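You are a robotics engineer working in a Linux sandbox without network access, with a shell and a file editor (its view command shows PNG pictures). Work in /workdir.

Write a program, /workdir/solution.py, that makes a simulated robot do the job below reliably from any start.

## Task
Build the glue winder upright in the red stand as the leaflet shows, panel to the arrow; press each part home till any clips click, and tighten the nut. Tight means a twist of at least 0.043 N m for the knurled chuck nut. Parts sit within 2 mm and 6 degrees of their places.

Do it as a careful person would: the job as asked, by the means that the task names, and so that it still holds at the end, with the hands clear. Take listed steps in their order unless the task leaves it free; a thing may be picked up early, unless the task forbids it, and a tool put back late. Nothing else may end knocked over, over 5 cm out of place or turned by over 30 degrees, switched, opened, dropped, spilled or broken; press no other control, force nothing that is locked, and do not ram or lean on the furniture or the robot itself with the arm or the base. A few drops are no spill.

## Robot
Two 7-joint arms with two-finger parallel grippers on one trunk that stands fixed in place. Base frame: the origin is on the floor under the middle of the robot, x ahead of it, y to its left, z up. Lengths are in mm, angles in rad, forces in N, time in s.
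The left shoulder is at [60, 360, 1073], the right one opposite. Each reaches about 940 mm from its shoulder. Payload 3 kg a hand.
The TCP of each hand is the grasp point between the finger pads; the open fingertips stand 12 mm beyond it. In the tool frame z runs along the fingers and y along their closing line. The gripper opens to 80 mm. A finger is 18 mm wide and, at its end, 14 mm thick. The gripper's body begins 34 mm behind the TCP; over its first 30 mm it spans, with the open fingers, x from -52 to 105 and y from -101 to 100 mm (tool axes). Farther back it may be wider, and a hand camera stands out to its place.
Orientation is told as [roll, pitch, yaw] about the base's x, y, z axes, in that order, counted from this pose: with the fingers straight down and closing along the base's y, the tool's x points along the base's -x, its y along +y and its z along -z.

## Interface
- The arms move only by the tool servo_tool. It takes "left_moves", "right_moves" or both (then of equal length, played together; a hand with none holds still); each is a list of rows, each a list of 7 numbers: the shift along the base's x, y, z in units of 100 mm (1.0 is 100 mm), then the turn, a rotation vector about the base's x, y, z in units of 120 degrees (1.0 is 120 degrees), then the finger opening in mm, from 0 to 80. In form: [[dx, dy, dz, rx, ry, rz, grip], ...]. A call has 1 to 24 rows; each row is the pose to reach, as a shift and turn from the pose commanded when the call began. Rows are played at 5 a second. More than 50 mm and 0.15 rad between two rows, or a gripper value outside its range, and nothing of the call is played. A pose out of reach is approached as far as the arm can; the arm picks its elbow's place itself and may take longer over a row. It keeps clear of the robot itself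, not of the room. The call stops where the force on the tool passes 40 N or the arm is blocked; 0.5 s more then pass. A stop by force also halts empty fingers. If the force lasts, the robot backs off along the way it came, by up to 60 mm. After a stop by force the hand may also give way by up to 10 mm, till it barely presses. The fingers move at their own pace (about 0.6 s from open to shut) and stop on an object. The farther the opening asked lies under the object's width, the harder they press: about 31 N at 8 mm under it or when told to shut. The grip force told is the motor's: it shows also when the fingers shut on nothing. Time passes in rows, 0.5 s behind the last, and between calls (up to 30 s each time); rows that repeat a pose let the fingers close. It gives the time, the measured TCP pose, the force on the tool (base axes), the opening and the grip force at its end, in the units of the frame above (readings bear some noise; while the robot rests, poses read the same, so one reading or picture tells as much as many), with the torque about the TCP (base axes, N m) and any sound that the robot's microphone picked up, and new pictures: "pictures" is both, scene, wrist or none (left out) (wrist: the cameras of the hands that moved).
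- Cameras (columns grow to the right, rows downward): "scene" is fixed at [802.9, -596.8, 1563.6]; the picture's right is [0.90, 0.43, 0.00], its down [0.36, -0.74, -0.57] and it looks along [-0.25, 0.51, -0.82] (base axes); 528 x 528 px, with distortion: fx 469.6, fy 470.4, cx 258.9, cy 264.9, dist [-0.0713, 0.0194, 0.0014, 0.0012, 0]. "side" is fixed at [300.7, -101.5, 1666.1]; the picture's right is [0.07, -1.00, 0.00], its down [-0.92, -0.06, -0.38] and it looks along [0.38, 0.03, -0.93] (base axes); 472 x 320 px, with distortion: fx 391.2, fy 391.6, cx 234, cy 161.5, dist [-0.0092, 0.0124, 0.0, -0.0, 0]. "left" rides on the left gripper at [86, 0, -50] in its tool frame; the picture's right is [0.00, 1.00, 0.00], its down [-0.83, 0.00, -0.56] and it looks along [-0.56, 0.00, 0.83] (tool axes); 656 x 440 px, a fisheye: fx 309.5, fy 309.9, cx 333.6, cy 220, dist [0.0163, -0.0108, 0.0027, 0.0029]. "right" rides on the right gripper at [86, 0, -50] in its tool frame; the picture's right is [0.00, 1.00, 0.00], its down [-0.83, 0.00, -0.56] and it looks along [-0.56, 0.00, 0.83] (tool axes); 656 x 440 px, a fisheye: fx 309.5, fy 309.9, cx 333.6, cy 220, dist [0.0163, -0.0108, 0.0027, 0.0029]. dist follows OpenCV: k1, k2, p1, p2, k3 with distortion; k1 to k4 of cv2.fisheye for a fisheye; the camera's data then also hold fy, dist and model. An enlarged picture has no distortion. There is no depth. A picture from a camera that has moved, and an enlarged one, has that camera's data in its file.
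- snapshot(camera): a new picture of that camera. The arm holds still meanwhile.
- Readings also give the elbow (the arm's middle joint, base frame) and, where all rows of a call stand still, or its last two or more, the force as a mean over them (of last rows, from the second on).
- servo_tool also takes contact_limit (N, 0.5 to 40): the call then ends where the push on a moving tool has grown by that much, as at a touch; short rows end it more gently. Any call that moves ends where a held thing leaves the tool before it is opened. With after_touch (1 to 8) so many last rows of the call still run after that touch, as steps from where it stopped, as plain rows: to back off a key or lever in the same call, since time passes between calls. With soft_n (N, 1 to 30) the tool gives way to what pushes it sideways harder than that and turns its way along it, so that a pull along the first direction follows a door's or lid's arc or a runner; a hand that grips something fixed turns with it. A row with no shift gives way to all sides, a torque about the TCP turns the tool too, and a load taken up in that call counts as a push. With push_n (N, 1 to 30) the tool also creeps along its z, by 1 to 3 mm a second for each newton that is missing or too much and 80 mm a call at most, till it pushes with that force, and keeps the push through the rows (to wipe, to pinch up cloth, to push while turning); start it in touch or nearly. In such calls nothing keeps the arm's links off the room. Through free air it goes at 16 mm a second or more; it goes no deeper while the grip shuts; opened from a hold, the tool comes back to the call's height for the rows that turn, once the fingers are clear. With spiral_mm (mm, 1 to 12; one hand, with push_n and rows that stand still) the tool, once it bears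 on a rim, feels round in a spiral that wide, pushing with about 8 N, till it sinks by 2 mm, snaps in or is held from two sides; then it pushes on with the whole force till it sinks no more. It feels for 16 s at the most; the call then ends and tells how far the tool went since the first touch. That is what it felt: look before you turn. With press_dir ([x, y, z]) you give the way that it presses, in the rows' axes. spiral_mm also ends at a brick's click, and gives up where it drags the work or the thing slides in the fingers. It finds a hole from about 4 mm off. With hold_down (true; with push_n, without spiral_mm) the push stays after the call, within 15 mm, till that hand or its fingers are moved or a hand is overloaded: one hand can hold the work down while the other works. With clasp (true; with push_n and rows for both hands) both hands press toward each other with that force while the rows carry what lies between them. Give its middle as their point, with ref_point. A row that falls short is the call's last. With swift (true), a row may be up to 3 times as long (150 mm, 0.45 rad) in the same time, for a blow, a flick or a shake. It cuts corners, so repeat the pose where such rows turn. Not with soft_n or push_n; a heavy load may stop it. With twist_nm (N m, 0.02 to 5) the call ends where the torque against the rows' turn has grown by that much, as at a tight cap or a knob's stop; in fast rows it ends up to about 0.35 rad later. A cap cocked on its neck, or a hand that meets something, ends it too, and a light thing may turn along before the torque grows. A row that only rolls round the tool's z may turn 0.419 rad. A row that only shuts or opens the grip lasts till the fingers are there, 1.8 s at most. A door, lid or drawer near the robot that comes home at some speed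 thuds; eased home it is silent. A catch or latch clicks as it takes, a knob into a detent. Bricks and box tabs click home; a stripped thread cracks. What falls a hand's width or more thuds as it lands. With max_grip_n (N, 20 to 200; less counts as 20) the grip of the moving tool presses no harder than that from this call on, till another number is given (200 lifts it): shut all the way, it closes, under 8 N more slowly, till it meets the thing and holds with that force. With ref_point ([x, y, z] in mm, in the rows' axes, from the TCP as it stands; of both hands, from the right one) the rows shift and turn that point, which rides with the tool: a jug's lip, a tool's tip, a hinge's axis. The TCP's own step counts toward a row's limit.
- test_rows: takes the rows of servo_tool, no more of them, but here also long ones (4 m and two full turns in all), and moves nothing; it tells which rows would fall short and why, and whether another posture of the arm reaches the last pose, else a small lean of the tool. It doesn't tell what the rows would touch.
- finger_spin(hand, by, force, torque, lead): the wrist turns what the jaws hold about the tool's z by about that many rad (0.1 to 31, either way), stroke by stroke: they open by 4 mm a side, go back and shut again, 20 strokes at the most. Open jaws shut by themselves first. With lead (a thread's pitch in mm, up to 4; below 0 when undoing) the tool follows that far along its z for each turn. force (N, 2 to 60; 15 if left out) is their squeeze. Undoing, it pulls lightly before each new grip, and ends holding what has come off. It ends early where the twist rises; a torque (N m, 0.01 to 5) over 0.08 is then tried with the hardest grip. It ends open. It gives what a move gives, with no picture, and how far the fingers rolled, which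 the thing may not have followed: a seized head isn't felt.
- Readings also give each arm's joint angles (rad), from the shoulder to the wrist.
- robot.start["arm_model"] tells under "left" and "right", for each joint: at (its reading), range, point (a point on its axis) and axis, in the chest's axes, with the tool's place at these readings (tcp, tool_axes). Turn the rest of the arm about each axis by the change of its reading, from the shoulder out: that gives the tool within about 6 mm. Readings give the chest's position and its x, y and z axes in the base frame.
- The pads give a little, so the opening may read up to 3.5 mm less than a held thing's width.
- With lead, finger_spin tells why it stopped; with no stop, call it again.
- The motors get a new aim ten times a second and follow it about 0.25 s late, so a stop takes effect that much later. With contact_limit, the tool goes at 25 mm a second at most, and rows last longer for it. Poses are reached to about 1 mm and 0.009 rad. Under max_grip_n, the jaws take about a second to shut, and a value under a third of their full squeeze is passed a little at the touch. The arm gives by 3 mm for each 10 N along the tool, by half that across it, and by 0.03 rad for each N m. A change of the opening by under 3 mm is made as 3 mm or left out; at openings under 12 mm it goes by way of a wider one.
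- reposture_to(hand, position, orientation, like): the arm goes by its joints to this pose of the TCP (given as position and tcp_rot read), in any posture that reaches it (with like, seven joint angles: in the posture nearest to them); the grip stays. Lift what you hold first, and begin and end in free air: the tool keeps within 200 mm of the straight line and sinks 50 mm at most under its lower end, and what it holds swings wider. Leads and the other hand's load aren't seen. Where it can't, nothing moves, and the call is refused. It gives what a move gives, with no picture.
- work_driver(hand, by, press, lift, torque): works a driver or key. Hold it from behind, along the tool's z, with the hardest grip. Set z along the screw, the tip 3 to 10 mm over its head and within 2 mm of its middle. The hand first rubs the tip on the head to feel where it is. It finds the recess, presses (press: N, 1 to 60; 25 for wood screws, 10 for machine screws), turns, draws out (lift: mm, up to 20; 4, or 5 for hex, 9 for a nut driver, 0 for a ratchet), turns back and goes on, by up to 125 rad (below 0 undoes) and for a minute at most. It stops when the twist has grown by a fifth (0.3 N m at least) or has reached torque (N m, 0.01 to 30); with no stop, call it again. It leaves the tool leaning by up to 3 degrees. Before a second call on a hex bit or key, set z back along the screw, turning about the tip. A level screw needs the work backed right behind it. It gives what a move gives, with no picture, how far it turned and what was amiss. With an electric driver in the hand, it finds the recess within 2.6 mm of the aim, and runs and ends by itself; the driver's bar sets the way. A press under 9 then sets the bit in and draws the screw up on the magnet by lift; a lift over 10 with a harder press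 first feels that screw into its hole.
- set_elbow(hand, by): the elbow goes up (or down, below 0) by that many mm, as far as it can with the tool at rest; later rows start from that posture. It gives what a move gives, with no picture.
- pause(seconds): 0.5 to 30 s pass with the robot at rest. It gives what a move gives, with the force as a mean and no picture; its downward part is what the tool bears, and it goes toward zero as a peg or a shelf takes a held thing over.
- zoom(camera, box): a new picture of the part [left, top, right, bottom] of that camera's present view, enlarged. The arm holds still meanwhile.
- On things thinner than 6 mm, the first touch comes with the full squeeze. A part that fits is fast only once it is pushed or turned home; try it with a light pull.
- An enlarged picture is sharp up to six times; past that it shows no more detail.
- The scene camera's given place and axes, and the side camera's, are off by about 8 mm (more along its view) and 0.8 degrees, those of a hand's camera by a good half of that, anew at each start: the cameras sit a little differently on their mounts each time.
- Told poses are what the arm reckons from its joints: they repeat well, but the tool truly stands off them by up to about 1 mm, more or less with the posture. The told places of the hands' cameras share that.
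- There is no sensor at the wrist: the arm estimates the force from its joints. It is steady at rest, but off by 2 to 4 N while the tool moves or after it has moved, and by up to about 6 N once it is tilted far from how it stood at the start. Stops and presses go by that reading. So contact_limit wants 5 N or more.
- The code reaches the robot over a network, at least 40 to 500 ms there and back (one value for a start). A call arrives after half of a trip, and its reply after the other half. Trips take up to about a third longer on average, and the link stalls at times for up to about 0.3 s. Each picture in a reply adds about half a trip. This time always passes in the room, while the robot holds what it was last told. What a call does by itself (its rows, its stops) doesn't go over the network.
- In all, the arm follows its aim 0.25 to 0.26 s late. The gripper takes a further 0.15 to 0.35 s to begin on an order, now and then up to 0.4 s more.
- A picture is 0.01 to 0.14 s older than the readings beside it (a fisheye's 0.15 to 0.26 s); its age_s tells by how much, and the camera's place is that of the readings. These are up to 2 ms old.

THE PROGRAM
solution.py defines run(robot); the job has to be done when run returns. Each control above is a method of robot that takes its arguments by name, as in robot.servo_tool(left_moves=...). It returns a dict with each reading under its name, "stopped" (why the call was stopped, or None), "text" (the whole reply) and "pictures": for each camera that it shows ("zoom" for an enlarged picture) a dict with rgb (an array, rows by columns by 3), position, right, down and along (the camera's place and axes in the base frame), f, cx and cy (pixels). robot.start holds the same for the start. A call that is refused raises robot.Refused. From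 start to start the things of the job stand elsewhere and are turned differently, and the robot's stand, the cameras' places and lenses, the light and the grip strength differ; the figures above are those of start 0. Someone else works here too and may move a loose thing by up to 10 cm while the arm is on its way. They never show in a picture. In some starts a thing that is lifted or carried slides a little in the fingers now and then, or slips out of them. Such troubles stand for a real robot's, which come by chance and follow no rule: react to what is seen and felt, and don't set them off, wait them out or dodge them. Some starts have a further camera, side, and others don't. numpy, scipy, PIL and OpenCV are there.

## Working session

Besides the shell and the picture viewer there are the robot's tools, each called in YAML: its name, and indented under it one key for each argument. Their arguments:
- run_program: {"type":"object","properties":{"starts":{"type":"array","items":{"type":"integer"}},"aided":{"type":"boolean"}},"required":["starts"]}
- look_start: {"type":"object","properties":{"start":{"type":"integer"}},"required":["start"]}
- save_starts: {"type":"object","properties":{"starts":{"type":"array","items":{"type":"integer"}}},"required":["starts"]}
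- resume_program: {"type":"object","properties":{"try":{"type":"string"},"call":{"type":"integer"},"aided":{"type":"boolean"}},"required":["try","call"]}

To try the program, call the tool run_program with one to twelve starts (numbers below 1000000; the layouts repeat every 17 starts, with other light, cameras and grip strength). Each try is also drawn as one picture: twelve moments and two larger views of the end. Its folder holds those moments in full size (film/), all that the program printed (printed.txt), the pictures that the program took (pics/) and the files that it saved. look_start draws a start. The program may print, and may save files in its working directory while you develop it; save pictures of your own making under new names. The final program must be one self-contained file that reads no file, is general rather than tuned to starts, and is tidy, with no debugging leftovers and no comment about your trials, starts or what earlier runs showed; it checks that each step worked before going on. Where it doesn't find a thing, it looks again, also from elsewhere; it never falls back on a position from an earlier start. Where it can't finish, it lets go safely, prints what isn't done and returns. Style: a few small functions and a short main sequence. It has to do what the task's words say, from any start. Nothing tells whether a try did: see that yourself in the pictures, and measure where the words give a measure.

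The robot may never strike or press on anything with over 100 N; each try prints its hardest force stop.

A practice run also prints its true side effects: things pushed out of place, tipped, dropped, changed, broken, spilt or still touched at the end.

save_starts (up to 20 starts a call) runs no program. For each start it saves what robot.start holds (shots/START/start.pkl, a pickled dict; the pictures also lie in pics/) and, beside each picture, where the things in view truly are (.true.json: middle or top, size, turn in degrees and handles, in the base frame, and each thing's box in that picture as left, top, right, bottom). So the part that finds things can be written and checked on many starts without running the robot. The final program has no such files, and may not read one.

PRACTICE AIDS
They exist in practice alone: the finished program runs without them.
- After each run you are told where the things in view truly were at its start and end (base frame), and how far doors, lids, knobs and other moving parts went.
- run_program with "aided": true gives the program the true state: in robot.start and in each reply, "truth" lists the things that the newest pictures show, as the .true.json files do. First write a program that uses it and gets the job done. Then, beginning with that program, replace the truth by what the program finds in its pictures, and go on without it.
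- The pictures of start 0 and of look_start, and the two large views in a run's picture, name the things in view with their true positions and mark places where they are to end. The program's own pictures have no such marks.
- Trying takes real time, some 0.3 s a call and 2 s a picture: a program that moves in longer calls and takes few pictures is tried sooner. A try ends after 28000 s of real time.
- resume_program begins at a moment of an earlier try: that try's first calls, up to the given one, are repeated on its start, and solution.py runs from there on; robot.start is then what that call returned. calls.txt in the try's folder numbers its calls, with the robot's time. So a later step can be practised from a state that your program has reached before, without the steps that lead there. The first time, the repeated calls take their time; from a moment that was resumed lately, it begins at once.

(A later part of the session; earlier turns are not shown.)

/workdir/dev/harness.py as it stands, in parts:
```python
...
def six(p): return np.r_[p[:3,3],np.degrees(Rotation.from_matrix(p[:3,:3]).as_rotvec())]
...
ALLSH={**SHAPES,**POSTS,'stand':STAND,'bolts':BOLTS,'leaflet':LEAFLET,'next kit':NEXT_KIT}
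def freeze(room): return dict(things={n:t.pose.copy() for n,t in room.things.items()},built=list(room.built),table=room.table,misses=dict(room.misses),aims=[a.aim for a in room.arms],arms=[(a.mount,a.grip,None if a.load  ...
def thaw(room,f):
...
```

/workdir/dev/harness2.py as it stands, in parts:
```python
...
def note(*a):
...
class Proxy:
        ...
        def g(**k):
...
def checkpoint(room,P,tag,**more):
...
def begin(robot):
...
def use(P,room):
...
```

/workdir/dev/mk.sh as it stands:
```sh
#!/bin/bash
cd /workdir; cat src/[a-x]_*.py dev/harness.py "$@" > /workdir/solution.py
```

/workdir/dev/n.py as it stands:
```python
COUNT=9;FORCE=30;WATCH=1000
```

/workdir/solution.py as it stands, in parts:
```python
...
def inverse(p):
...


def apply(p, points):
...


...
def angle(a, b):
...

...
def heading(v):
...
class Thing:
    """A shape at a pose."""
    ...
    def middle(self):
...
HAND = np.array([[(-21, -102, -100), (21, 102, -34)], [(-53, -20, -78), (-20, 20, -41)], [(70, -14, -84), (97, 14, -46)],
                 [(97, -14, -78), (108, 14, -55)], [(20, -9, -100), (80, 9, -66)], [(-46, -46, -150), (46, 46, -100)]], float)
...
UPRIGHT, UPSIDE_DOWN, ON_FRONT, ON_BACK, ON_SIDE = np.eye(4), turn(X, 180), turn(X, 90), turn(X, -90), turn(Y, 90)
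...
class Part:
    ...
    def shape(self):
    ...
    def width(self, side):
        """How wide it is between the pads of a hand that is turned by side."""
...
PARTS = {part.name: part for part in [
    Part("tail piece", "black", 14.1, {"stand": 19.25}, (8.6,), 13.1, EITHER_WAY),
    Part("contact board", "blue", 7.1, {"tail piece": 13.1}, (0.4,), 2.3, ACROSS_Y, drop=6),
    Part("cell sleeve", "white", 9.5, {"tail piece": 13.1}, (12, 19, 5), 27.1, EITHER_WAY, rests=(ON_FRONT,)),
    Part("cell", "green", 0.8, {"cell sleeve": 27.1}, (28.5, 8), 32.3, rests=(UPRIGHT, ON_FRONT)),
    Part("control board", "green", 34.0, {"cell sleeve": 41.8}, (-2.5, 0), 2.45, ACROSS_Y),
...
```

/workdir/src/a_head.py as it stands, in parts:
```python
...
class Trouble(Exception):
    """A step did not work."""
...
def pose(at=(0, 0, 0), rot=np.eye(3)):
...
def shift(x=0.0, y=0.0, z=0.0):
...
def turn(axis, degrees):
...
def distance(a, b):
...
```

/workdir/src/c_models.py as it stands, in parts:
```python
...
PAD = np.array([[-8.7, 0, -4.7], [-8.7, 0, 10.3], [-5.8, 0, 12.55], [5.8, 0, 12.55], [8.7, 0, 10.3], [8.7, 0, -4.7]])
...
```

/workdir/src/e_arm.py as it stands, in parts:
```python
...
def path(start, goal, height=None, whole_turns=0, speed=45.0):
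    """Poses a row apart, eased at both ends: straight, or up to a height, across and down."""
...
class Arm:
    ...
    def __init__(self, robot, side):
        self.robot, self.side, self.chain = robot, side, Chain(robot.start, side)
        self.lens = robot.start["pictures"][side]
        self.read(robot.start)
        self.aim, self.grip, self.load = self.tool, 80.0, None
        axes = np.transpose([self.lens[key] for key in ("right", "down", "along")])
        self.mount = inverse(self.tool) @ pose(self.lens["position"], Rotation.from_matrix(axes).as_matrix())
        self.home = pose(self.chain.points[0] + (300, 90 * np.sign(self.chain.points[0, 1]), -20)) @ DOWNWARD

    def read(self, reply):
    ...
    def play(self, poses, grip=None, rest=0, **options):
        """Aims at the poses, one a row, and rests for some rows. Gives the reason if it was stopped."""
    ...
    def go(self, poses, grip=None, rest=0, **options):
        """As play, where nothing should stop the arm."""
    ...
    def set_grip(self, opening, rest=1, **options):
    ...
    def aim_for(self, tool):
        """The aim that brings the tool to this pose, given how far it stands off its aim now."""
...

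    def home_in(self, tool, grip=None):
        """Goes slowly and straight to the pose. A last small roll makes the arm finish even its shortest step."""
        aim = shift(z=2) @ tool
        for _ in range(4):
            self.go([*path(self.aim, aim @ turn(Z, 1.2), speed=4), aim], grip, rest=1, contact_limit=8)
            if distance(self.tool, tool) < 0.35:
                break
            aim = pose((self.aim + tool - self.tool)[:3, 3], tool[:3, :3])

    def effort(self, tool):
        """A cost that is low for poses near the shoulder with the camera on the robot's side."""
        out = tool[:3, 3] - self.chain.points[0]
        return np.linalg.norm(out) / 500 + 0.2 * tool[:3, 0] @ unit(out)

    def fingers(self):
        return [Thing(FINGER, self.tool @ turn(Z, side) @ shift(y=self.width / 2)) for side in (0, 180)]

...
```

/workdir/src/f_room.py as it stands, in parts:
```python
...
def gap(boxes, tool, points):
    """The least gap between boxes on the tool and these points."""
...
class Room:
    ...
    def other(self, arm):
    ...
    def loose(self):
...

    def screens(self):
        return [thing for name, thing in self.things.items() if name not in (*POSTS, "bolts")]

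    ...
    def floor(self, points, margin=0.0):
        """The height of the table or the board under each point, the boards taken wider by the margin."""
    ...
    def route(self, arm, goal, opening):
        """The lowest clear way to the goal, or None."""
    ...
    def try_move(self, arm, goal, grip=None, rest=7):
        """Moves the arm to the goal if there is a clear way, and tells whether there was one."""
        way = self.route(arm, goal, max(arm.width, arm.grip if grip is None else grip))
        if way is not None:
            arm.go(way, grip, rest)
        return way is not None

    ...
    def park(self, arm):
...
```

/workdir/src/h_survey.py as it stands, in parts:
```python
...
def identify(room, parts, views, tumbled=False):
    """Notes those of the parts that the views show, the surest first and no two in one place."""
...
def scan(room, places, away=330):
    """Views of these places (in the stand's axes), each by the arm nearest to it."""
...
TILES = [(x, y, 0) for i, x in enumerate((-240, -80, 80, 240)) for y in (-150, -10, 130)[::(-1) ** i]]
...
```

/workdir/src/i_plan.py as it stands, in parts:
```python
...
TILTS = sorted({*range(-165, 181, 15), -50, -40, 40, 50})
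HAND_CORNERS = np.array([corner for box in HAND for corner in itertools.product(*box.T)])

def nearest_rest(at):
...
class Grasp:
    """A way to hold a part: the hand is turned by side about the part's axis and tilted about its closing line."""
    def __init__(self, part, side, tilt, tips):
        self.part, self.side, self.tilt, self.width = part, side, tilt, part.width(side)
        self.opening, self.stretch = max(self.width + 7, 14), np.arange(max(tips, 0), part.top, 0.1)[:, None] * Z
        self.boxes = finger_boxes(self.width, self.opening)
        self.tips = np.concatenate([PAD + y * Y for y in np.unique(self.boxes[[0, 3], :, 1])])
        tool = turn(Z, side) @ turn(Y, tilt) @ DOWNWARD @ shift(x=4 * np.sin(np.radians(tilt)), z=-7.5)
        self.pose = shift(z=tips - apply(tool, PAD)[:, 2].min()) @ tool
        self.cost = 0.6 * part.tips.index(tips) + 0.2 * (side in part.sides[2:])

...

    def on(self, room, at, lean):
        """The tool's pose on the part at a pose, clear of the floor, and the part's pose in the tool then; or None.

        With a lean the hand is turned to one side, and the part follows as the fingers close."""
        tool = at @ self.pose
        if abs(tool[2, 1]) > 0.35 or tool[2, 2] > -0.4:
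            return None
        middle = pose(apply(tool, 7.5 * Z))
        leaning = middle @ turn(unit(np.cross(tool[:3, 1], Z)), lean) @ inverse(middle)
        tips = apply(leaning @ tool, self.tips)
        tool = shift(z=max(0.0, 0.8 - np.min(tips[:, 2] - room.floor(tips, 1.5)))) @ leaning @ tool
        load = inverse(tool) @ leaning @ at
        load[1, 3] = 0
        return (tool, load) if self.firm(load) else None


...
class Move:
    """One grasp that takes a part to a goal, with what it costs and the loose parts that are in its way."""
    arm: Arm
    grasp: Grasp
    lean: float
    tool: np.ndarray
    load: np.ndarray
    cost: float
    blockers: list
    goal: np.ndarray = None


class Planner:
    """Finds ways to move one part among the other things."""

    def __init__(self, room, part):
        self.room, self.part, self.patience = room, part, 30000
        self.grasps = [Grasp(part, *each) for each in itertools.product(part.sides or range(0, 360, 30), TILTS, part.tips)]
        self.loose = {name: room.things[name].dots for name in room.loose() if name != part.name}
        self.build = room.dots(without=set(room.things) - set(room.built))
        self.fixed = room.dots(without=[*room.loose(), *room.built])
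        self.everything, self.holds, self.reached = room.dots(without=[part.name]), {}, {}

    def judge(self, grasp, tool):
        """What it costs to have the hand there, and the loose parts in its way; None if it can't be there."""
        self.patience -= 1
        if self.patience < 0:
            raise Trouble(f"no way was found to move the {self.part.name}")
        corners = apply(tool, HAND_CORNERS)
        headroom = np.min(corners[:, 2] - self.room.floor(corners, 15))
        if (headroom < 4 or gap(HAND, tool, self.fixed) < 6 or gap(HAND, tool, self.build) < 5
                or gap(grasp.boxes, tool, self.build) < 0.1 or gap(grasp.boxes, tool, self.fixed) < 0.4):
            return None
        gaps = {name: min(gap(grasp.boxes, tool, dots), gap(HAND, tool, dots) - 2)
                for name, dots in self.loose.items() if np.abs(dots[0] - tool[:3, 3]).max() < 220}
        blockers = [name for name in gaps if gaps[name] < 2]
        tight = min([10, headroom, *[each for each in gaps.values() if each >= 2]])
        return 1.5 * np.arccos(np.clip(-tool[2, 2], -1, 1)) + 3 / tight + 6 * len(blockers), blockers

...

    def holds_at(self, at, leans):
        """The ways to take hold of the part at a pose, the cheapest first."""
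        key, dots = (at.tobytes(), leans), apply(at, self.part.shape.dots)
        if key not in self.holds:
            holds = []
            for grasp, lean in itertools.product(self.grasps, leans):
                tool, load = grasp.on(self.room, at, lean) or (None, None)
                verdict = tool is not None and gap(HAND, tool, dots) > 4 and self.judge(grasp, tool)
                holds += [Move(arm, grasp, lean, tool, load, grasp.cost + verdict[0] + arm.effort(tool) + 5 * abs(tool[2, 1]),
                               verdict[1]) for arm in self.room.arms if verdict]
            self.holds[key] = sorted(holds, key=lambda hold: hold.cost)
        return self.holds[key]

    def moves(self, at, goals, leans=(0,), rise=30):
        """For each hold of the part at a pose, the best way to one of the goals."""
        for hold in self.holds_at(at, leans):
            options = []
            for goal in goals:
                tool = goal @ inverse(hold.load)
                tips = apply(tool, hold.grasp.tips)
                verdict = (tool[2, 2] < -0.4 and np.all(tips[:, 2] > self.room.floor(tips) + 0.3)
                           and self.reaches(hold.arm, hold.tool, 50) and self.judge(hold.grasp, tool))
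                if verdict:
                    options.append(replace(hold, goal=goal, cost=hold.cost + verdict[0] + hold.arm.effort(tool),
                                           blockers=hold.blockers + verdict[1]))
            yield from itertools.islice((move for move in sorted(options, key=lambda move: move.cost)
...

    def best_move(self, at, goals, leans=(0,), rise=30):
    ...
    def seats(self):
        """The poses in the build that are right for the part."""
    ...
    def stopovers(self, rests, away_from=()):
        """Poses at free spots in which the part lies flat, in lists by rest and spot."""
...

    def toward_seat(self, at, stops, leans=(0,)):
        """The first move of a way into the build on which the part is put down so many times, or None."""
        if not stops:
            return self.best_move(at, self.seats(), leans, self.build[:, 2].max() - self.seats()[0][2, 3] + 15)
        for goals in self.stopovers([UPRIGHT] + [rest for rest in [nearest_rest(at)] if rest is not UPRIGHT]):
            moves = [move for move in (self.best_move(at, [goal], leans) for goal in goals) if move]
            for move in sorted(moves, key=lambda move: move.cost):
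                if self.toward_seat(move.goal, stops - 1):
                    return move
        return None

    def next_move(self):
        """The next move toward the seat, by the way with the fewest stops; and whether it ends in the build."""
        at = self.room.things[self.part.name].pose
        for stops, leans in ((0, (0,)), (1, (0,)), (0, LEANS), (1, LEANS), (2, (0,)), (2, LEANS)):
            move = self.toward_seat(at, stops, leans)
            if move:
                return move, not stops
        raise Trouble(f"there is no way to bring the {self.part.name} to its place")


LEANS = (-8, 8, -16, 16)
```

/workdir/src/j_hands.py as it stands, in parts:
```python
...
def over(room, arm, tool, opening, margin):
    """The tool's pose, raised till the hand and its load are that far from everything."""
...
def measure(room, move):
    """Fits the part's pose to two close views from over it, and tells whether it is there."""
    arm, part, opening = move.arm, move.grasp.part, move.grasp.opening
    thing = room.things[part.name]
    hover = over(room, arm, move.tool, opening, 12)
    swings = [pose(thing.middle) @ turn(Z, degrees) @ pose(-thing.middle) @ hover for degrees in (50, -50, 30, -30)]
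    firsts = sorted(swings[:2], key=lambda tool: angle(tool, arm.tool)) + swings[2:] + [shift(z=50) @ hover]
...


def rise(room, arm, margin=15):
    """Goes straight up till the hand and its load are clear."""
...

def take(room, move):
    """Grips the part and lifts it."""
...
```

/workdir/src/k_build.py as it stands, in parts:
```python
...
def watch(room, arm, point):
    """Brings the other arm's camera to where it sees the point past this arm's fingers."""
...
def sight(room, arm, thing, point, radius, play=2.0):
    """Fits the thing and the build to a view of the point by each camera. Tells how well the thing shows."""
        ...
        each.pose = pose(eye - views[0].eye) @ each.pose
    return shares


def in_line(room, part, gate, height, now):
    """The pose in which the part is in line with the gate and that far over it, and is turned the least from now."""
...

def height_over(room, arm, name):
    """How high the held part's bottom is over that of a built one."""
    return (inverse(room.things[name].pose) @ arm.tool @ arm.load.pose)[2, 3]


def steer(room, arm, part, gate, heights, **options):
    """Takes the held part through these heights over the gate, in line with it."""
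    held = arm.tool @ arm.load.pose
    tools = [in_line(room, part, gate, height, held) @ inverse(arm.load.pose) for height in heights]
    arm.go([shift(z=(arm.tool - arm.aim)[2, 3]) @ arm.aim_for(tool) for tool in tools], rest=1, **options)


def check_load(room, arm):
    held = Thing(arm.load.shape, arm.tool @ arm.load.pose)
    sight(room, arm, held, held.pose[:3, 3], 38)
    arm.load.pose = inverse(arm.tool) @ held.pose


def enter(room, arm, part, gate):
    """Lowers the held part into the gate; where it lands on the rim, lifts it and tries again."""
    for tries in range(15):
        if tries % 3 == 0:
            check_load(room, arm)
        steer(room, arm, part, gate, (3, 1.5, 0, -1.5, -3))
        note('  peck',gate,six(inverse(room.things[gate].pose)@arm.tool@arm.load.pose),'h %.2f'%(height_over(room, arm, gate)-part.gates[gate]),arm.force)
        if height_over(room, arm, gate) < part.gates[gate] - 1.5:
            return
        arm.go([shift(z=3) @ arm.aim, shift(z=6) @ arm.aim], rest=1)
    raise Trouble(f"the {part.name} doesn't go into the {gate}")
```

View /workdir/pics/panels.png

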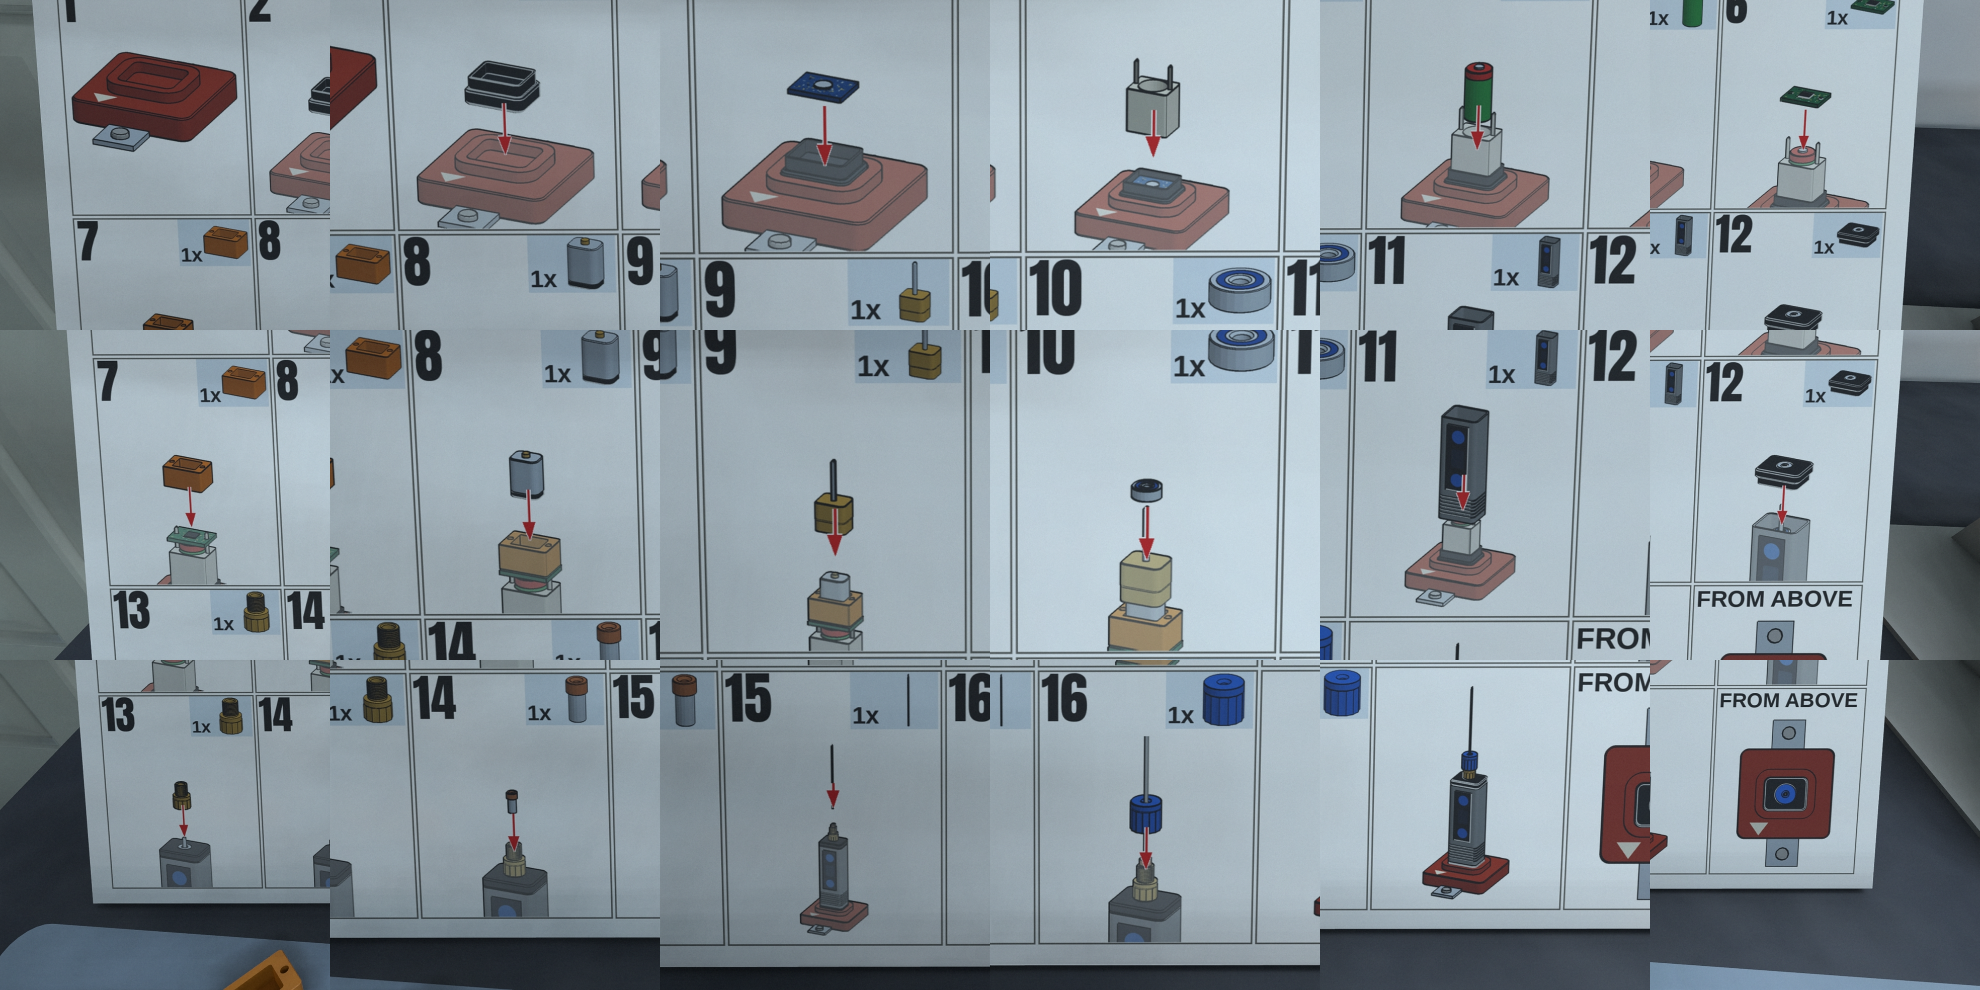

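View /workdir/runs/024_start0/d194_m.jpg

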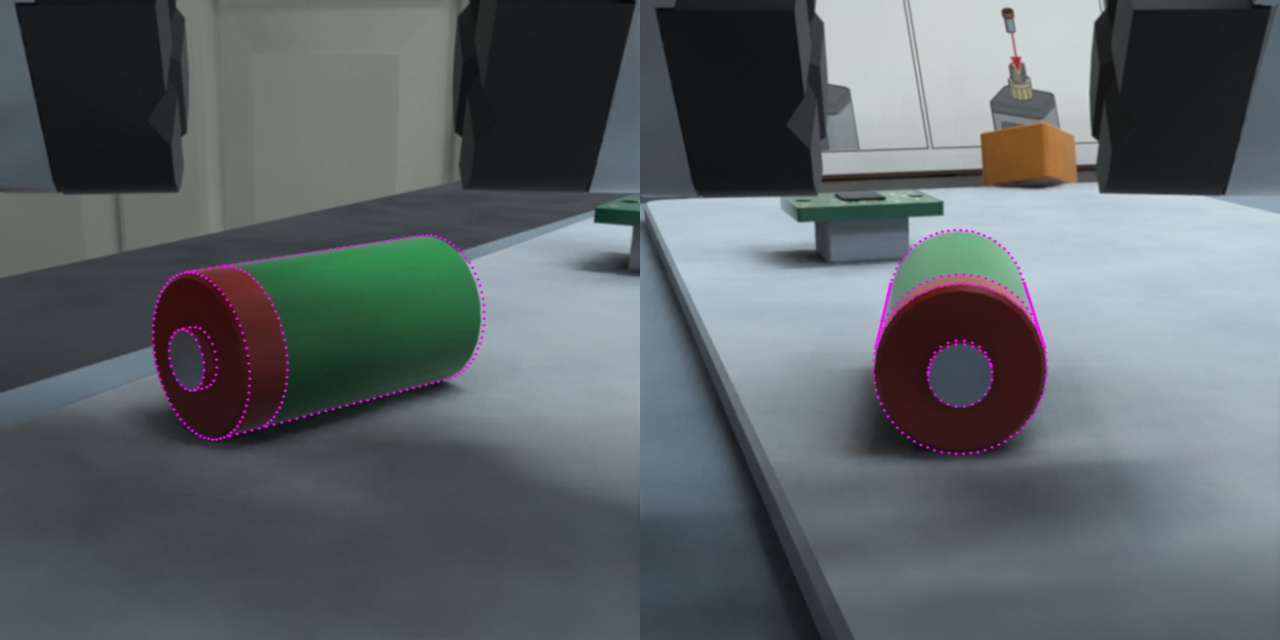

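```bash
cd /workdir; tail -32 runs/024_start0/calls.txt | cut -c1-200; tail -30 runs/024_start0/printed.txt | cut -c1-200; ls runs/024_start0/film
```

```text
167 298.7 s servo_tool
168 299.7 s servo_tool
169 301.7 s servo_tool
170 303.1 s servo_tool
171 305.1 s servo_tool
172 305.2 s zoom
173 305.3 s zoom
174 310.0 s servo_tool
175 313.9 s servo_tool
176 313.9 s zoom
177 317.6 s servo_tool
178 317.7 s zoom
179 319.4 s servo_tool
180 321.8 s servo_tool
181 323.2 s servo_tool
182 324.8 s servo_tool
183 326.1 s servo_tool
184 328.8 s servo_tool
185 330.5 s servo_tool
186 331.9 s servo_tool
187 333.1 s servo_tool
188 334.3 s servo_tool
189 335.9 s servo_tool
190 337.5 s servo_tool
191 341.7 s servo_tool
192 341.8 s zoom
193 345.7 s servo_tool
194 345.7 s zoom
195 347.0 s servo_tool
196 349.4 s servo_tool
197 350.8 s servo_tool
198 352.0 s servo_tool
Traceback (most recent call last):
  File "solution.py", line 1491, in run
    fit_in(P,room,name,*((held[0],c['opening']) if held else bring(P,room,name)),FORCE)
                                                             ~~~~~^^^^^^^^^^^^^
  File "solution.py", line 1459, in bring
    take(room,move); note('width',arm.width,'of',move.grasp.width)
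    ~~~~^^^^^^^^^^^
  File "solution.py", line 1280, in take
    arm.home_in(move.tool)
    ~~~~~~~~~~~^^^^^^^^^^^
  File "solution.py", line 766, in home_in
    self.go([*path(self.aim, aim @ turn(Z, 1.2), speed=4), aim], grip, rest=1, contact_limit=8)
    ~~~~~~~^^^^^^^^^^^^^^^^^^^^^^^^^^^^^^^^^^^^^^^^^^^^^^^^^^^^^^^^^^^^^^^^^^^^^^^^^^^^^^^^^^^^
  File "solution.py", line 753, in go
    raise Trouble(f"the {self.side} arm was {self.reply['stopped']}")
<run_path>.Trouble: the right arm was stopped in row 3 (right hand): the force on the tool changed by as much as was asked; the commanded pose now lies on the row's line, as far along as the tool got
00_0s.png
01_18s.png
02_38s.png
03_54s.png
04_72s.png
05_118s.png
06_149s.png
07_178s.png
08_217s.png
09_261s.png
10_310s.png
11_352s.png
```

```bash
cd /workdir; python3 - <<'E'
import re
p='src/e_arm.py'; s=open(p).read()
old=s[s.index('    def home_in'):s.index('    def effort')]
new='''    def home_in(self, tool, grip=None):
        """Goes slowly down to the pose, or till it touches. A small roll makes the arm finish even its shortest step."""
        aim = shift(z=2) @ tool
        for _ in range(4):
            touched = self.play([*path(self.aim, aim @ turn(Z, 1.2), speed=4), aim], grip, rest=1, contact_limit=8)
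            note('    home_in',(self.tool-tool)[:3,3],'lag',(self.tool-self.aim)[:3,3],self.force,touched and 'TOUCH')
            if touched or distance(self.tool, tool) < 0.35:
                break
            aim = pose((self.aim + tool - self.tool)[:3, 3], tool[:3, :3])
        if distance(self.tool, tool) > 3:
            raise Trouble(f"something is in the way of the {self.side} hand")

'''
open(p,'w').write(s.replace(old,new))
p='src/i_plan.py'; s=open(p).read()
s=s.replace("self.tips = np.concatenate([PAD + y * Y for y in np.unique(self.boxes[[0, 3], :, 1])])","self.tips = np.array(list(itertools.product((-8.8, 8.8), np.unique(self.boxes[[0, 3], :, 1]), (-5, 12.4))))")
open(p,'w').write(s)
p='src/k_build.py'; s=open(p).read()
s=s.replace('''    sight(room, arm, held, held.pose[:3, 3], 38)
''','''    if np.nanmean(sight(room, arm, held, held.pose[:3, 3], 38)[:2]) < 0.35:
        sight(room, arm, held, held.pose[:3, 3], 38)
''')
open(p,'w').write(s)
E
echo "COUNT=6;FORCE=28;WATCH=1000" > dev/n.py; dev/res.sh 024_start0 cell_sleeve; dev/mk.sh dev/harness2.py dev/n.py dev/e5.py
```

```text
024_start0 173
```

resume_program:
  try: "024_start0"
  call: 173

```text
start 0: the program crashed; ended at 420 s after 61 calls; force stops 0; side effects: none; picture: runs/025_start0/film.png
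truly, at the start (base frame, mm): tail piece middle [647.0, 50.0, 752.0], turned -79.0 degrees; blue contact board middle [506.0, -57.0, 754.0], turned -43.0 degrees; round cell middle [392.0, -25.0, 748.0], turned -52.0 degrees; green control board middle [541.0, 85.0, 754.0], turned -43.0 degrees; drive motor middle [582.0, -88.0, 751.0], turned -93.0 degrees; gearbox middle [595.0, -139.0, 761.0], turned -68.0 degrees; ball bearing middle [666.0, -225.0, 755.0], turned -45.0 degrees; winding rod middle [804.0, -88.0, 792.0], turned -45.0 degrees; cell sleeve middle [511.0, -163.0, 750.0], turned -99.0 degrees; motor mount middle [666.0, 112.0, 751.0], turned 6.0 degrees; tool housing middle [763.0, -18.0, 756.0], turned -158.0 degrees; nose piece middle [716.0, -274.0, 756.0], turned -45.0 degrees; chuck body middle [786.0, -365.0, 746.0], turned 10.0 degrees; knurled chuck nut middle [628.0, -275.0, 748.0], turned -78.0 degrees; grey parts board middle [547.0, 39.0, 746.0], turned -43.0 degrees; leaflet middle [843.0, 135.0, 873.0], turned -41.0 degrees
truly, at the end (base frame, mm): tail piece middle [665.0, -63.0, 761.0], turned -45.0 degrees; blue contact board middle [665.0, -63.0, 763.0], turned -45.0 degrees; round cell middle [467.0, 22.0, 753.0], turned -59.0 degrees; green control board middle [541.0, 85.0, 754.0], turned -43.0 degrees; drive motor middle [582.0, -88.0, 751.0], turned -93.0 degrees; gearbox middle [595.0, -139.0, 761.0], turned -68.0 degrees; ball bearing middle [666.0, -225.0, 755.0], turned -45.0 degrees; collet middle [803.0, -217.0, 751.0], turned 103.0 degrees; winding rod middle [804.0, -88.0, 792.0], turned -45.0 degrees; cell sleeve middle [665.0, -63.0, 785.0], turned -45.0 degrees; motor mount middle [666.0, 112.0, 751.0],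 turned 6.0 degrees; tool housing middle [763.0, -18.0, 756.0], turned -158.0 degrees; nose piece middle [716.0, -274.0, 756.0], turned -45.0 degrees; chuck body middle [786.0, -365.0, 746.0], turned 10.0 degrees; knurled chuck nut middle [628.0, -275.0, 748.0], turned -78.0 degrees; grey parts board middle [547.0, 39.0, 746.0], turned -43.0 degrees
Traceback (most recent call last):
  File "solution.py", line 1495, in run
    fit_in(P,room,name,*((held[0],c['opening']) if held else bring(P,room,name)),FORCE)
                                                             ~~~~~^^^^^^^^^^^^^
  File "solution.py", line 1468, in bring
    room.move(arm,over(room,arm,goal@inverse(arm.load.pose),arm.width,7)); watch(room,arm,goal[:3,3]); check_load(room,arm)
                                             ^^^^^^^^^^^^^
AttributeError: 'NoneType' object has no attribute 'pose'
```

```bash
cd /workdir; cat runs/025_start0/log.txt | cut -c1-220
```

```text
cell right 90 90 False []
 measure cell True moved [-0.24 -0.17  0.66] 178.4 [405.49 -14.24 747.3  -46.81 -96.27  96.28] low -0.62 
    home_in [ 0.07 -0.09  1.7 ] lag [ 0.07 -0.09 -0.3 ] [-1.1 -0.9 -0.2] None
    home_in [-0.23  0.11  0.6 ] lag [-0.16  0.02  0.3 ] [-0.5  0.  -0.4] None
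    home_in [-0.03  0.31 -0.2 ] lag [-0.2   0.34  0.1 ] [ 0.1  0.4 -0.2] None
    home_in [ 0.07  0.21 -0.2 ] lag [-0.13  0.55 -0.1 ] [-0.1 -0.5  0. ] None
width 14.8 of 16.45
    home_in [-0.27  0.38  1.83] lag [-0.27  0.38 -0.17] [-0.6  1.5  0.2] None
    home_in [-0.07  0.18  0.23] lag [-0.35  0.55  0.06] [-0.3  1.6  0.8] None
cell right 270 60 True []
 measure cell True moved [ 0.28  0.24 -0.85] 0.4 [481.42  30.39 752.4  -52.28 -90.84  90.84] low -0.51 
again right 270 90
 measure cell True moved [-0.35 -0.1   0.09] 0.2 [481.04  30.33 752.49 -52.16 -90.96  90.96] low -0.43 
    home_in [-0.73  0.15  1.81] lag [-0.73  0.15 -0.19] [-0.5 -0.5  2.1] None
    home_in [0.37 0.45 0.11] lag [-0.36  0.6  -0.08] [-0.2 -0.5  1.7] None
    home_in [-0.13 -0.55  0.31] lag [-0.5   0.06  0.22] [-0.8  0.   0.1] None
    home_in [-0.03 -0.65  0.11] lag [-0.53 -0.59  0.33] [-0.9  0.   0.3] None
width 14.8 of 16.45
    home_in [-0.5   0.45  1.96] lag [-0.5   0.45 -0.04] [ 0.5 -0.1  0.6] None
    home_in [-0.1  -0.65  0.06] lag [-0.6  -0.2   0.02] [-0.7 -0.3  0.7] None
    home_in [0.3  0.65 0.16] lag [-0.29  0.45  0.18] [-0.4 -1.3  0.5] None
    home_in [-0.7  -0.75 -0.34] lag [-0.99 -0.29 -0.15] [ 0.9 -0.2 -0.8] None
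cell right 270 60 True []
 measure cell True moved [ 0.62  0.27 -0.79] 0.3 [482.26  29.5  752.24 -52.47 -90.64  90.64] low -0.68 
again right 270 90
 measure cell True moved [-0.32 -0.01  0.06] 0.0 [481.94  29.5  752.29 -52.45 -90.66  90.66] low -0.63 
    home_in [-0.09 -0.05  2.31] lag [-0.09 -0.05  0.31] [-1.8  0.   1.2] None
    home_in [ 0.11 -0.35 -0.19] lag [ 0.02 -0.41  0.12] [-0.3 -0.9  1.1] None
    home_in [-0.29  0.55 -0.29] lag [-0.27  0.14 -0.18] [-0.3 -0.4  0.7] None
    home_in [ 0.11 -0.45  0.01] lag [-0.16 -0.32 -0.17] [-0.4  1.2 -0.1] None
width 14.8 of 16.45
    home_in [0.08 0.12 1.91] lag [ 0.08  0.12 -0.09] [-0.6  1.3  0.2] None
    home_in [-0.42 -0.28  0.11] lag [-0.34 -0.16  0.03] [ 0.3 -0.5  0.3] None
    home_in [0.18 0.12 0.21] lag [-0.17 -0.03  0.24] [-1.  -1.1 -1.3] None
```

```bash
cd /workdir; python3 - <<'E'
p='src/e_arm.py'; s=open(p).read()
old=s[s.index('    def home_in'):s.index('    def effort')]
new='''    def home_in(self, tool):
        """Goes slowly down to the pose, or till it touches. A small roll makes the arm finish even its shortest step."""
        aim = shift(z=2) @ tool
        for _ in range(4):
            touched = self.play([*path(self.aim, aim @ turn(Z, 1.2), speed=4), aim], rest=1, contact_limit=8)
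            off = (self.tool - tool)[:3, 3]
            note('    home_in',off,self.force,touched and 'TOUCH')
            if touched or np.all(np.abs(off) < (0.7, 0.7, 0.35)):
                break
            aim = pose(self.aim[:3, 3] - off * (0.5, 0.5, 1), tool[:3, :3])
        if distance(self.tool, tool) > 3:
            raise Trouble(f"something is in the way of the {self.side} hand")

'''
open(p,'w').write(s.replace(old,new))

p='src/i_plan.py'; s=open(p).read()
s=s.replace('''    def on(self, room, at, lean):
        """The tool's pose on the part at a pose, clear of the floor, and the part's pose in the tool then; or None.
''','''    def on(self, room, at, lean, spare):
        """The tool's pose on the part at a pose, that far over the floor, and the part's pose in the tool then; or None.
''')
s=s.replace("max(0.0, 0.8 - np.min(tips","max(0.0, spare - np.min(tips")
s=s.replace('''    goal: np.ndarray = None
''','''    goal: np.ndarray = None
    last: bool = False  # whether the goal is in the build
''')
old=s[s.index("    def __init__(self, room, part):\n        self.room, self.part, self.patience"):s.index("    def judge")]
new='''    def __init__(self, room, part, begun=None):
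        self.room, self.part, self.at, self.begun, self.patience = room, part, room.things[part.name].pose, begun, 30000
        self.grasps = [Grasp(part, *each) for each in itertools.product(part.sides or range(0, 360, 30), TILTS, part.tips)]
        self.loose = {name: room.things[name].dots for name in room.loose() if name not in (part.name, "rod")}
        self.build = room.dots(without=set(room.things) - set(room.built))
        self.fixed = room.dots(without=[part.name, *self.loose, *room.built])
        self.everything, self.holds, self.reached = room.dots(without=[part.name]), {}, {}

'''
s=s.replace(old,new)
old=s[s.index("    def holds_at"):s.index("    def moves")]
new='''    def holds_at(self, at, leans):
        """The ways to take hold of the part at a pose, the cheapest first. One that is begun counts as cheaper."""
        key, dots = (at.tobytes(), leans), apply(at, self.part.shape.dots)
        if key not in self.holds:
            spare = 0.7 + min(0.0, np.min(dots[:, 2] - self.room.floor(dots, -2))) if at is self.at else 1.1
            holds = []
            for grasp, lean in itertools.product(self.grasps, leans):
                tool, load = grasp.on(self.room, at, lean, spare) or (None, None)
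                verdict = tool is not None and gap(HAND, tool, dots) > 4 and self.judge(grasp, tool)
                for arm in self.room.arms if verdict else ():
                    begun = self.begun is not None and self.begun.arm is arm and angle(self.begun.tool, tool) < 20
                    cost = grasp.cost + verdict[0] + arm.effort(tool) + 5 * abs(tool[2, 1]) - 0.7 * begun
                    holds.append(Move(arm, grasp, tool, load, cost, verdict[1]))
            self.holds[key] = sorted(holds, key=lambda hold: hold.cost)
        return self.holds[key]

'''
s=s.replace(old,new).replace("    lean: float\n","")
old=s[s.index("    def toward_seat"):]
new='''    def toward_seat(self, at, stops, leans=(0,)):
        """The first move of a way into the build on which the part is put down so many times, or None."""
        if not stops:
            return self.best_move(at, self.seats(), leans, self.build[:, 2].max() - self.seats()[0][2, 3] + 15)
        lying = (ON_FRONT, ON_SIDE) if at[2, 2] < -0.7 else () if at[2, 2] > 0.7 else (nearest_rest(at),)
        for goals in self.stopovers((UPRIGHT, *lying)):
            moves = [move for move in (self.best_move(at, [goal], leans) for goal in goals) if move]
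            for move in sorted(moves, key=lambda move: move.cost):
                if self.toward_seat(move.goal, stops - 1):
                    return move
        return None

    def next_move(self):
        """The next move toward the seat, by the way with the fewest stops."""
        for stops, leans in ((0, (0,)), (1, (0,)), (0, LEANS), (1, LEANS), (2, (0,)), (2, LEANS)):
            move = self.toward_seat(self.at, stops, leans)
            if move:
                return replace(move, last=not stops)
        raise Trouble(f"there is no way to bring the {self.part.name} to its place")

    def move_aside(self, away_from):
        """A move that takes the part to a free spot off these points, upright if that can be."""
        for leans in ((0,), LEANS):
            for goals in self.stopovers((UPRIGHT, nearest_rest(self.at)), away_from):
                move = self.best_move(self.at, goals, leans)
                if move:
                    return move
        raise Trouble(f"there is no way to put the {self.part.name} aside")
'''
s=s.replace(old,new).replace("HAND_CORNERS =","LEANS = (-8, 8, -16, 16)\nHAND_CORNERS =",1)
open(p,'w').write(s)

p='src/j_hands.py'; s=open(p).read()
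old=s[s.index("def take"):]
new='''def grip(room, move):
    """Takes hold of the part and lifts it."""
    arm, grasp, name = move.arm, move.grasp, move.grasp.part.name
    hover = over(room, arm, move.tool, grasp.opening, 10)
    room.move(arm, hover, grasp.opening, rest=0)
    arm.home_in(move.tool)
    load = inverse(arm.tool) @ move.tool @ move.load
    arm.set_grip(0, rest=2)
    note('  width',arm.width,'of %.1f'%grasp.width,arm.reply[arm.side+'_finger_force'])
    if not -4 < arm.width - grasp.width < 1.5:
        raise Trouble(f"the fingers didn't get the {name}")
    arm.load, arm.grasp = Thing(room.things.pop(name).shape, pose(load[:3, 3] * (1, 0, 1), move.load[:3, :3])), grasp
    rise(room, arm)


def let_go(room, arm):
    """Opens the fingers and draws them back. Gives the part that they held."""
    thing = room.things[arm.grasp.part.name] = arm.held()
    arm.load = None
    arm.set_grip(arm.grasp.opening, rest=2)
    rise(room, arm, 8)
    return thing


def put_down(room, arm, goal):
    tool = goal @ inverse(arm.load.pose)
    room.move(arm, over(room, arm, tool, arm.width, 12), rest=1)
    arm.home_in(tool)
    let_go(room, arm)


def take(room, part, plan=Planner.next_move, depth=0):
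    """Takes the part by the move that the plan gives, once nothing is in the way and a close look bears it out."""
    looks = []
    for _ in range(9):
        if part.name not in room.things:
            find(room, part)
        move = plan(Planner(room, part, looks[-1] if looks else None))
        note(part.name,move.arm.side,move.grasp.side,move.grasp.tilt,'last' if move.last else 'stopover %s'%six(move.goal),move.blockers)
        if move.blockers and depth < 2:
            near = np.r_[apply(move.tool, HAND_CORNERS), room.things[part.name].dots]
            aside = take(room, PARTS[move.blockers[0]], lambda planner: planner.move_aside(near), depth + 1)
            put_down(room, aside.arm, aside.goal)
        elif move.blockers:
            break
        elif looks and looks[-1].arm is move.arm and (len(looks) > 1 or angle(looks[-1].tool, move.tool) < 40):
            grip(room, move)
            return move
        elif measure(room, move):
            looks.append(move)
        else:
            room.lose(part.name)
            looks = []
    raise Trouble(f"the {part.name} can't be taken")


def fetch(room, part):
    """Takes the part in a way that lets it go into the build; turns it or hands it on by putting it down."""
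    for _ in range(5):
        move = take(room, part)
        if move.last:
            return move
        put_down(room, move.arm, move.goal)
    raise Trouble(f"the {part.name} can't be brought into a fit position")
'''
s=s.replace(old,new)
s=s.replace('''    thing = room.things[part.name]
    hover =''','''    thing = room.things[part.name]
    room.park(room.other(arm))
    hover =''')
open(p,'w').write(s)

p='src/e_arm.py'; s=open(p).read()
s=s.replace("self.aim, self.grip, self.load = self.tool, 80.0, None","self.aim, self.grip, self.load, self.grasp = self.tool, 80.0, None, None")
s=s.replace('''    def fingers(self):''','''    def held(self):
        """The part in the fingers, at its place in the room."""
        return Thing(self.load.shape, self.tool @ self.load.pose)

    def fingers(self):''')
open(p,'w').write(s)

p='src/f_room.py'; s=open(p).read()
s=s.replace('''    def screens(self):''','''    def lose(self, name):
        """Notes that a part isn't where it was thought to be."""
        self.misses.setdefault(name, []).append(self.things.pop(name).middle)

    def screens(self):''')
s=s.replace('''        way = self.route(arm, goal, max(''','''        if distance(arm.aim, goal) < 3 and angle(arm.aim, goal) < 1 and grip in (None, arm.grip):
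            return True
        way = self.route(arm, goal, max(''')
open(p,'w').write(s)

p='src/h_survey.py'; s=open(p).read()
s+='''

def find(room, part):
    """Looks for a part that has gone astray: round where it was last, then all over the table, then from farther off."""
    last = apply(inverse(room.things["stand"].pose), room.misses.get(part.name, np.zeros((0, 3)))[-1:]) * (1, 1, 0)
    for places, away in ((np.reshape([(at - 30 * X, at + 30 * X) for at in last], (-1, 3)), 330), (TILES, 300), (TILES, 420)):
        identify(room, [part], scan(room, places, away), tumbled=True)
        if part.name in room.things:
            return
    raise Trouble(f"the {part.name} is nowhere to be seen")
'''
open(p,'w').write(s)

p='src/k_build.py'; s=open(p).read()
old=s[s.index("def height_over"):]
new='''def height_over(room, arm, name):
    """How high the held part's bottom is over that of a built one."""
    return (inverse(room.things[name].pose) @ arm.held().pose)[2, 3]


def steer(room, arm, gate, heights):
    """Takes the held part through these heights over the gate, in line with it."""
    tools = [in_line(room, arm.grasp.part, gate, height, arm.held().pose) @ inverse(arm.load.pose) for height in heights]
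    arm.go([shift(z=(arm.tool - arm.aim)[2, 3]) @ arm.aim_for(tool) for tool in tools], rest=1)


def descend(room, arm, gate, height):
    """Lowers the held part, in line with the gate, to that height over it."""
    now = height_over(room, arm, gate) - arm.grasp.part.gates[gate]
    if now > height + 1.5:
        steer(room, arm, gate, np.linspace(now, height, int((now - height) / 4) + 2))


def check_load(room, arm):
    """Finds by both cameras how the part truly sits in the fingers."""
    for _ in range(3):
        held = arm.held()
        shown = sight(room, arm, held, held.pose[:3, 3], 38)
        arm.load.pose = inverse(arm.tool) @ held.pose
        if shown > 0.33:
            return


def enter(room, arm, gate):
    """Lowers the held part into the gate; where it lands on the rim, lifts it and tries again."""
    part = arm.grasp.part
    for tries in range(15):
        if tries % 3 == 0:
            check_load(room, arm)
        steer(room, arm, gate, (3, 1.5, 0, -1.5, -3))
        note('  peck',gate,six(inverse(room.things[gate].pose)@arm.held().pose),'h %.2f'%(height_over(room, arm, gate)-part.gates[gate]),arm.force)
        if height_over(room, arm, gate) < part.gates[gate] - 1.5:
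            return
        arm.go([shift(z=3) @ arm.aim, shift(z=6) @ arm.aim], rest=1)
    raise Trouble(f"the {part.name} doesn't go into the {gate}")


def press(arm, force, depth):
    """Pushes straight down till the force is reached or the hand has sunk that far, giving way to the sides."""
    free, start = arm.force, arm.tool[2, 3]
    for _ in range(25):
        push = arm.force - free
        if push[2] > force or start - arm.tool[2, 3] > depth:
            break
        step = pose(np.r_[push[:2] / 8 * (push[2] > 3), -np.clip((force - push[2]) / 3.3, 1.2, STEP)])
        arm.go([step @ arm.aim], rest=1)
        note('   press sunk %.2f lag %.2f'%(start-arm.tool[2,3],(arm.tool-arm.aim)[2,3]),arm.force-free,arm.width)
    arm.go(path(arm.aim, shift(z=-0.5) @ arm.tool, speed=3))


def is_home(room, arm, part):
    """Whether the part that was let go shows at its seat."""
    thing = room.things[part.name]
    shown = sight(room, arm, thing, apply(thing.pose, (0, 0, min(part.shape.middle[2], 20))), 38)
    at = inverse(room.things[part.base].pose) @ thing.pose
    note('SEATED',part.name,six(at),'want',part.seat,'shown %.2f'%shown)
    return shown > 0.2 and np.all(np.abs(at[:3, 3] - part.seat * Z) < (1.5, 1.5, 0.9)) and at[2, 2] > np.cos(np.radians(4))


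def hold_over(room, move):
    """Brings the part over the build, and the other hand's camera to where it can watch."""
    arm, part = move.arm, move.grasp.part
    goal = in_line(room, part, list(part.gates)[0], 8, move.goal)
    room.move(arm, over(room, arm, goal @ inverse(arm.load.pose), arm.width, 7))
    watch(room, arm, goal[:3, 3])
    check_load(room, arm)


def insert(room, arm):
    """Takes the held part through its gates, presses it home and lets it go."""
    part = arm.grasp.part
    for gate in part.gates:
        descend(room, arm, gate, 3)
        if part.drop:
            check_load(room, arm)
            steer(room, arm, gate, (3, 1.5, 0, -0.5))
        else:
            enter(room, arm, gate)
    if not part.drop:
        descend(room, arm, part.base, part.seat + 4 - part.gates[part.base])
        note('   press from %.2f'%height_over(room, arm, part.base))
        press(arm, part.press, height_over(room, arm, part.base) - part.seat + DEPTH)
    thing = let_go(room, arm)
    thing.pose = shift(z=-part.drop) @ thing.pose


def add_to_build(room, part):
    """Notes the part as built. Its pose is turned to agree with the stand's as far as its shape allows."""
    thing = room.things[part.name]
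    spin = heading((inverse(room.things["stand"].pose) @ thing.pose)[:3, 0])
    thing.pose = thing.pose @ turn(Z, -180 * round(spin / 180) if part.sides else -spin)
    room.built.append(part.name)
'''
s=s.replace(old,new).replace("    return shares\n","    return np.nanmean(np.r_[shares[:2], 0]) * 1.5 if not np.isnan(shares[:2]).any() else np.nanmax(np.r_[shares[:2], 0])\n")
s=s.replace("    return np.nanmean(np.r_[shares[:2], 0]) * 1.5 if not np.isnan(shares[:2]).any() else np.nanmax(np.r_[shares[:2], 0])\n","    return np.nansum(shares[:2]) / max(np.isfinite(shares[:2]).sum(), 1)\n")
open(p,'w').write(s)

p='dev/harness.py'; s=open(p).read()
s=s.replace("aims=[a.aim for a in room.arms],","aims=[a.aim for a in room.arms],grasps=[a.grasp and (a.grasp.part.name,a.grasp.side,a.grasp.tilt,a.grasp.reach) for a in room.arms],")
s+='''    for a,g in zip(room.arms,f.get('grasps',())): a.grasp=g and Grasp(PARTS[g[0]],g[1],g[2],g[3] if g[3] in PARTS[g[0]].tips else PARTS[g[0]].tips[0])
def note(*a): pass
'''
open(p,'w').write(s)
p='src/i_plan.py'; s=open(p).read()
s=s.replace("self.part, self.side, self.tilt, self.width = part, side, tilt, part.width(side)","self.part, self.side, self.tilt, self.width = part, side, tilt, part.width(side)\n        self.reach = tips  #dev")
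open(p,'w').write(s)
E
cat > dev/e7.py <<'E'
def run(robot):
    P,room,c=begin(robot); use(P,room)
    for name in [n for n in PARTS if n not in room.built][:COUNT]:
        part=PARTS[name]; part.press=FORCE.get(name,28)
        held=[a for a in room.arms if a.load]
        if held: arm=held[0]
        else:
            move=fetch(room,part); arm=move.arm; hold_over(room,move); checkpoint(room,P,'over '+name)
        insert(room,arm); note(is_home(room,arm,part)); add_to_build(room,part); checkpoint(room,P,name)
E
echo "COUNT=6;FORCE={};WATCH=1000;STEP=2.5;DEPTH=5" > dev/n.py; dev/res.sh 024_start0 cell_sleeve; dev/mk.sh dev/harness2.py dev/n.py dev/e7.py; python3 -m pyflakes solution.py 2>&1 | head
```

```text
024_start0 173
python3.13: No module named pyflakes
```

resume_program:
  try: "024_start0"
  call: 173

```text
start 0: the program ran to its end; ended at 641 s after 218 calls; force stops 0; side effects: none; picture: runs/026_start0/film.png
truly, at the start (base frame, mm): tail piece middle [647.0, 50.0, 752.0], turned -79.0 degrees; blue contact board middle [506.0, -57.0, 754.0], turned -43.0 degrees; round cell middle [392.0, -25.0, 748.0], turned -52.0 degrees; green control board middle [541.0, 85.0, 754.0], turned -43.0 degrees; drive motor middle [582.0, -88.0, 751.0], turned -93.0 degrees; gearbox middle [595.0, -139.0, 761.0], turned -68.0 degrees; ball bearing middle [666.0, -225.0, 755.0], turned -45.0 degrees; winding rod middle [804.0, -88.0, 792.0], turned -45.0 degrees; cell sleeve middle [511.0, -163.0, 750.0], turned -99.0 degrees; motor mount middle [666.0, 112.0, 751.0], turned 6.0 degrees; tool housing middle [763.0, -18.0, 756.0], turned -158.0 degrees; nose piece middle [716.0, -274.0, 756.0], turned -45.0 degrees; chuck body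 middle [786.0, -365.0, 746.0], turned 10.0 degrees; knurled chuck nut middle [628.0, -275.0, 748.0], turned -78.0 degrees; grey parts board middle [547.0, 39.0, 746.0], turned -43.0 degrees; leaflet middle [843.0, 135.0, 873.0], turned -41.0 degrees
truly, at the end (base frame, mm): tail piece middle [665.0, -63.0, 761.0], turned -45.0 degrees; round cell middle [665.0, -63.0, 782.0], turned 150.0 degrees; green control board middle [665.0, -63.0, 800.0], turned -45.0 degrees; drive motor middle [665.0, -63.0, 819.0], turned -45.0 degrees; gearbox middle [666.0, -65.0, 845.0], turned -45.0 degrees; ball bearing middle [666.0, -65.0, 844.0], turned -56.0 degrees; collet middle [803.0, -217.0, 751.0], turned 103.0 degrees; winding rod middle [804.0, -88.0, 792.0], turned -45.0 degrees; cell sleeve middle [665.0, -63.0, 785.0], turned -45.0 degrees; motor mount middle [665.0, -63.0, 809.0], turned -45.0 degrees; tool housing middle [763.0, -18.0, 756.0], turned -158.0 degrees; nose piece middle [716.0, -274.0, 756.0], turned -45.0 degrees; chuck body middle [786.0, -365.0, 746.0], turned 10.0 degrees; knurled chuck nut middle [628.0, -275.0, 748.0], turned -78.0 degrees; grey parts board middle [760.0, -180.0, 754.0], turned -45.0 degrees; grey parts board middle [547.0, 39.0, 746.0], turned -43.0 degrees
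```

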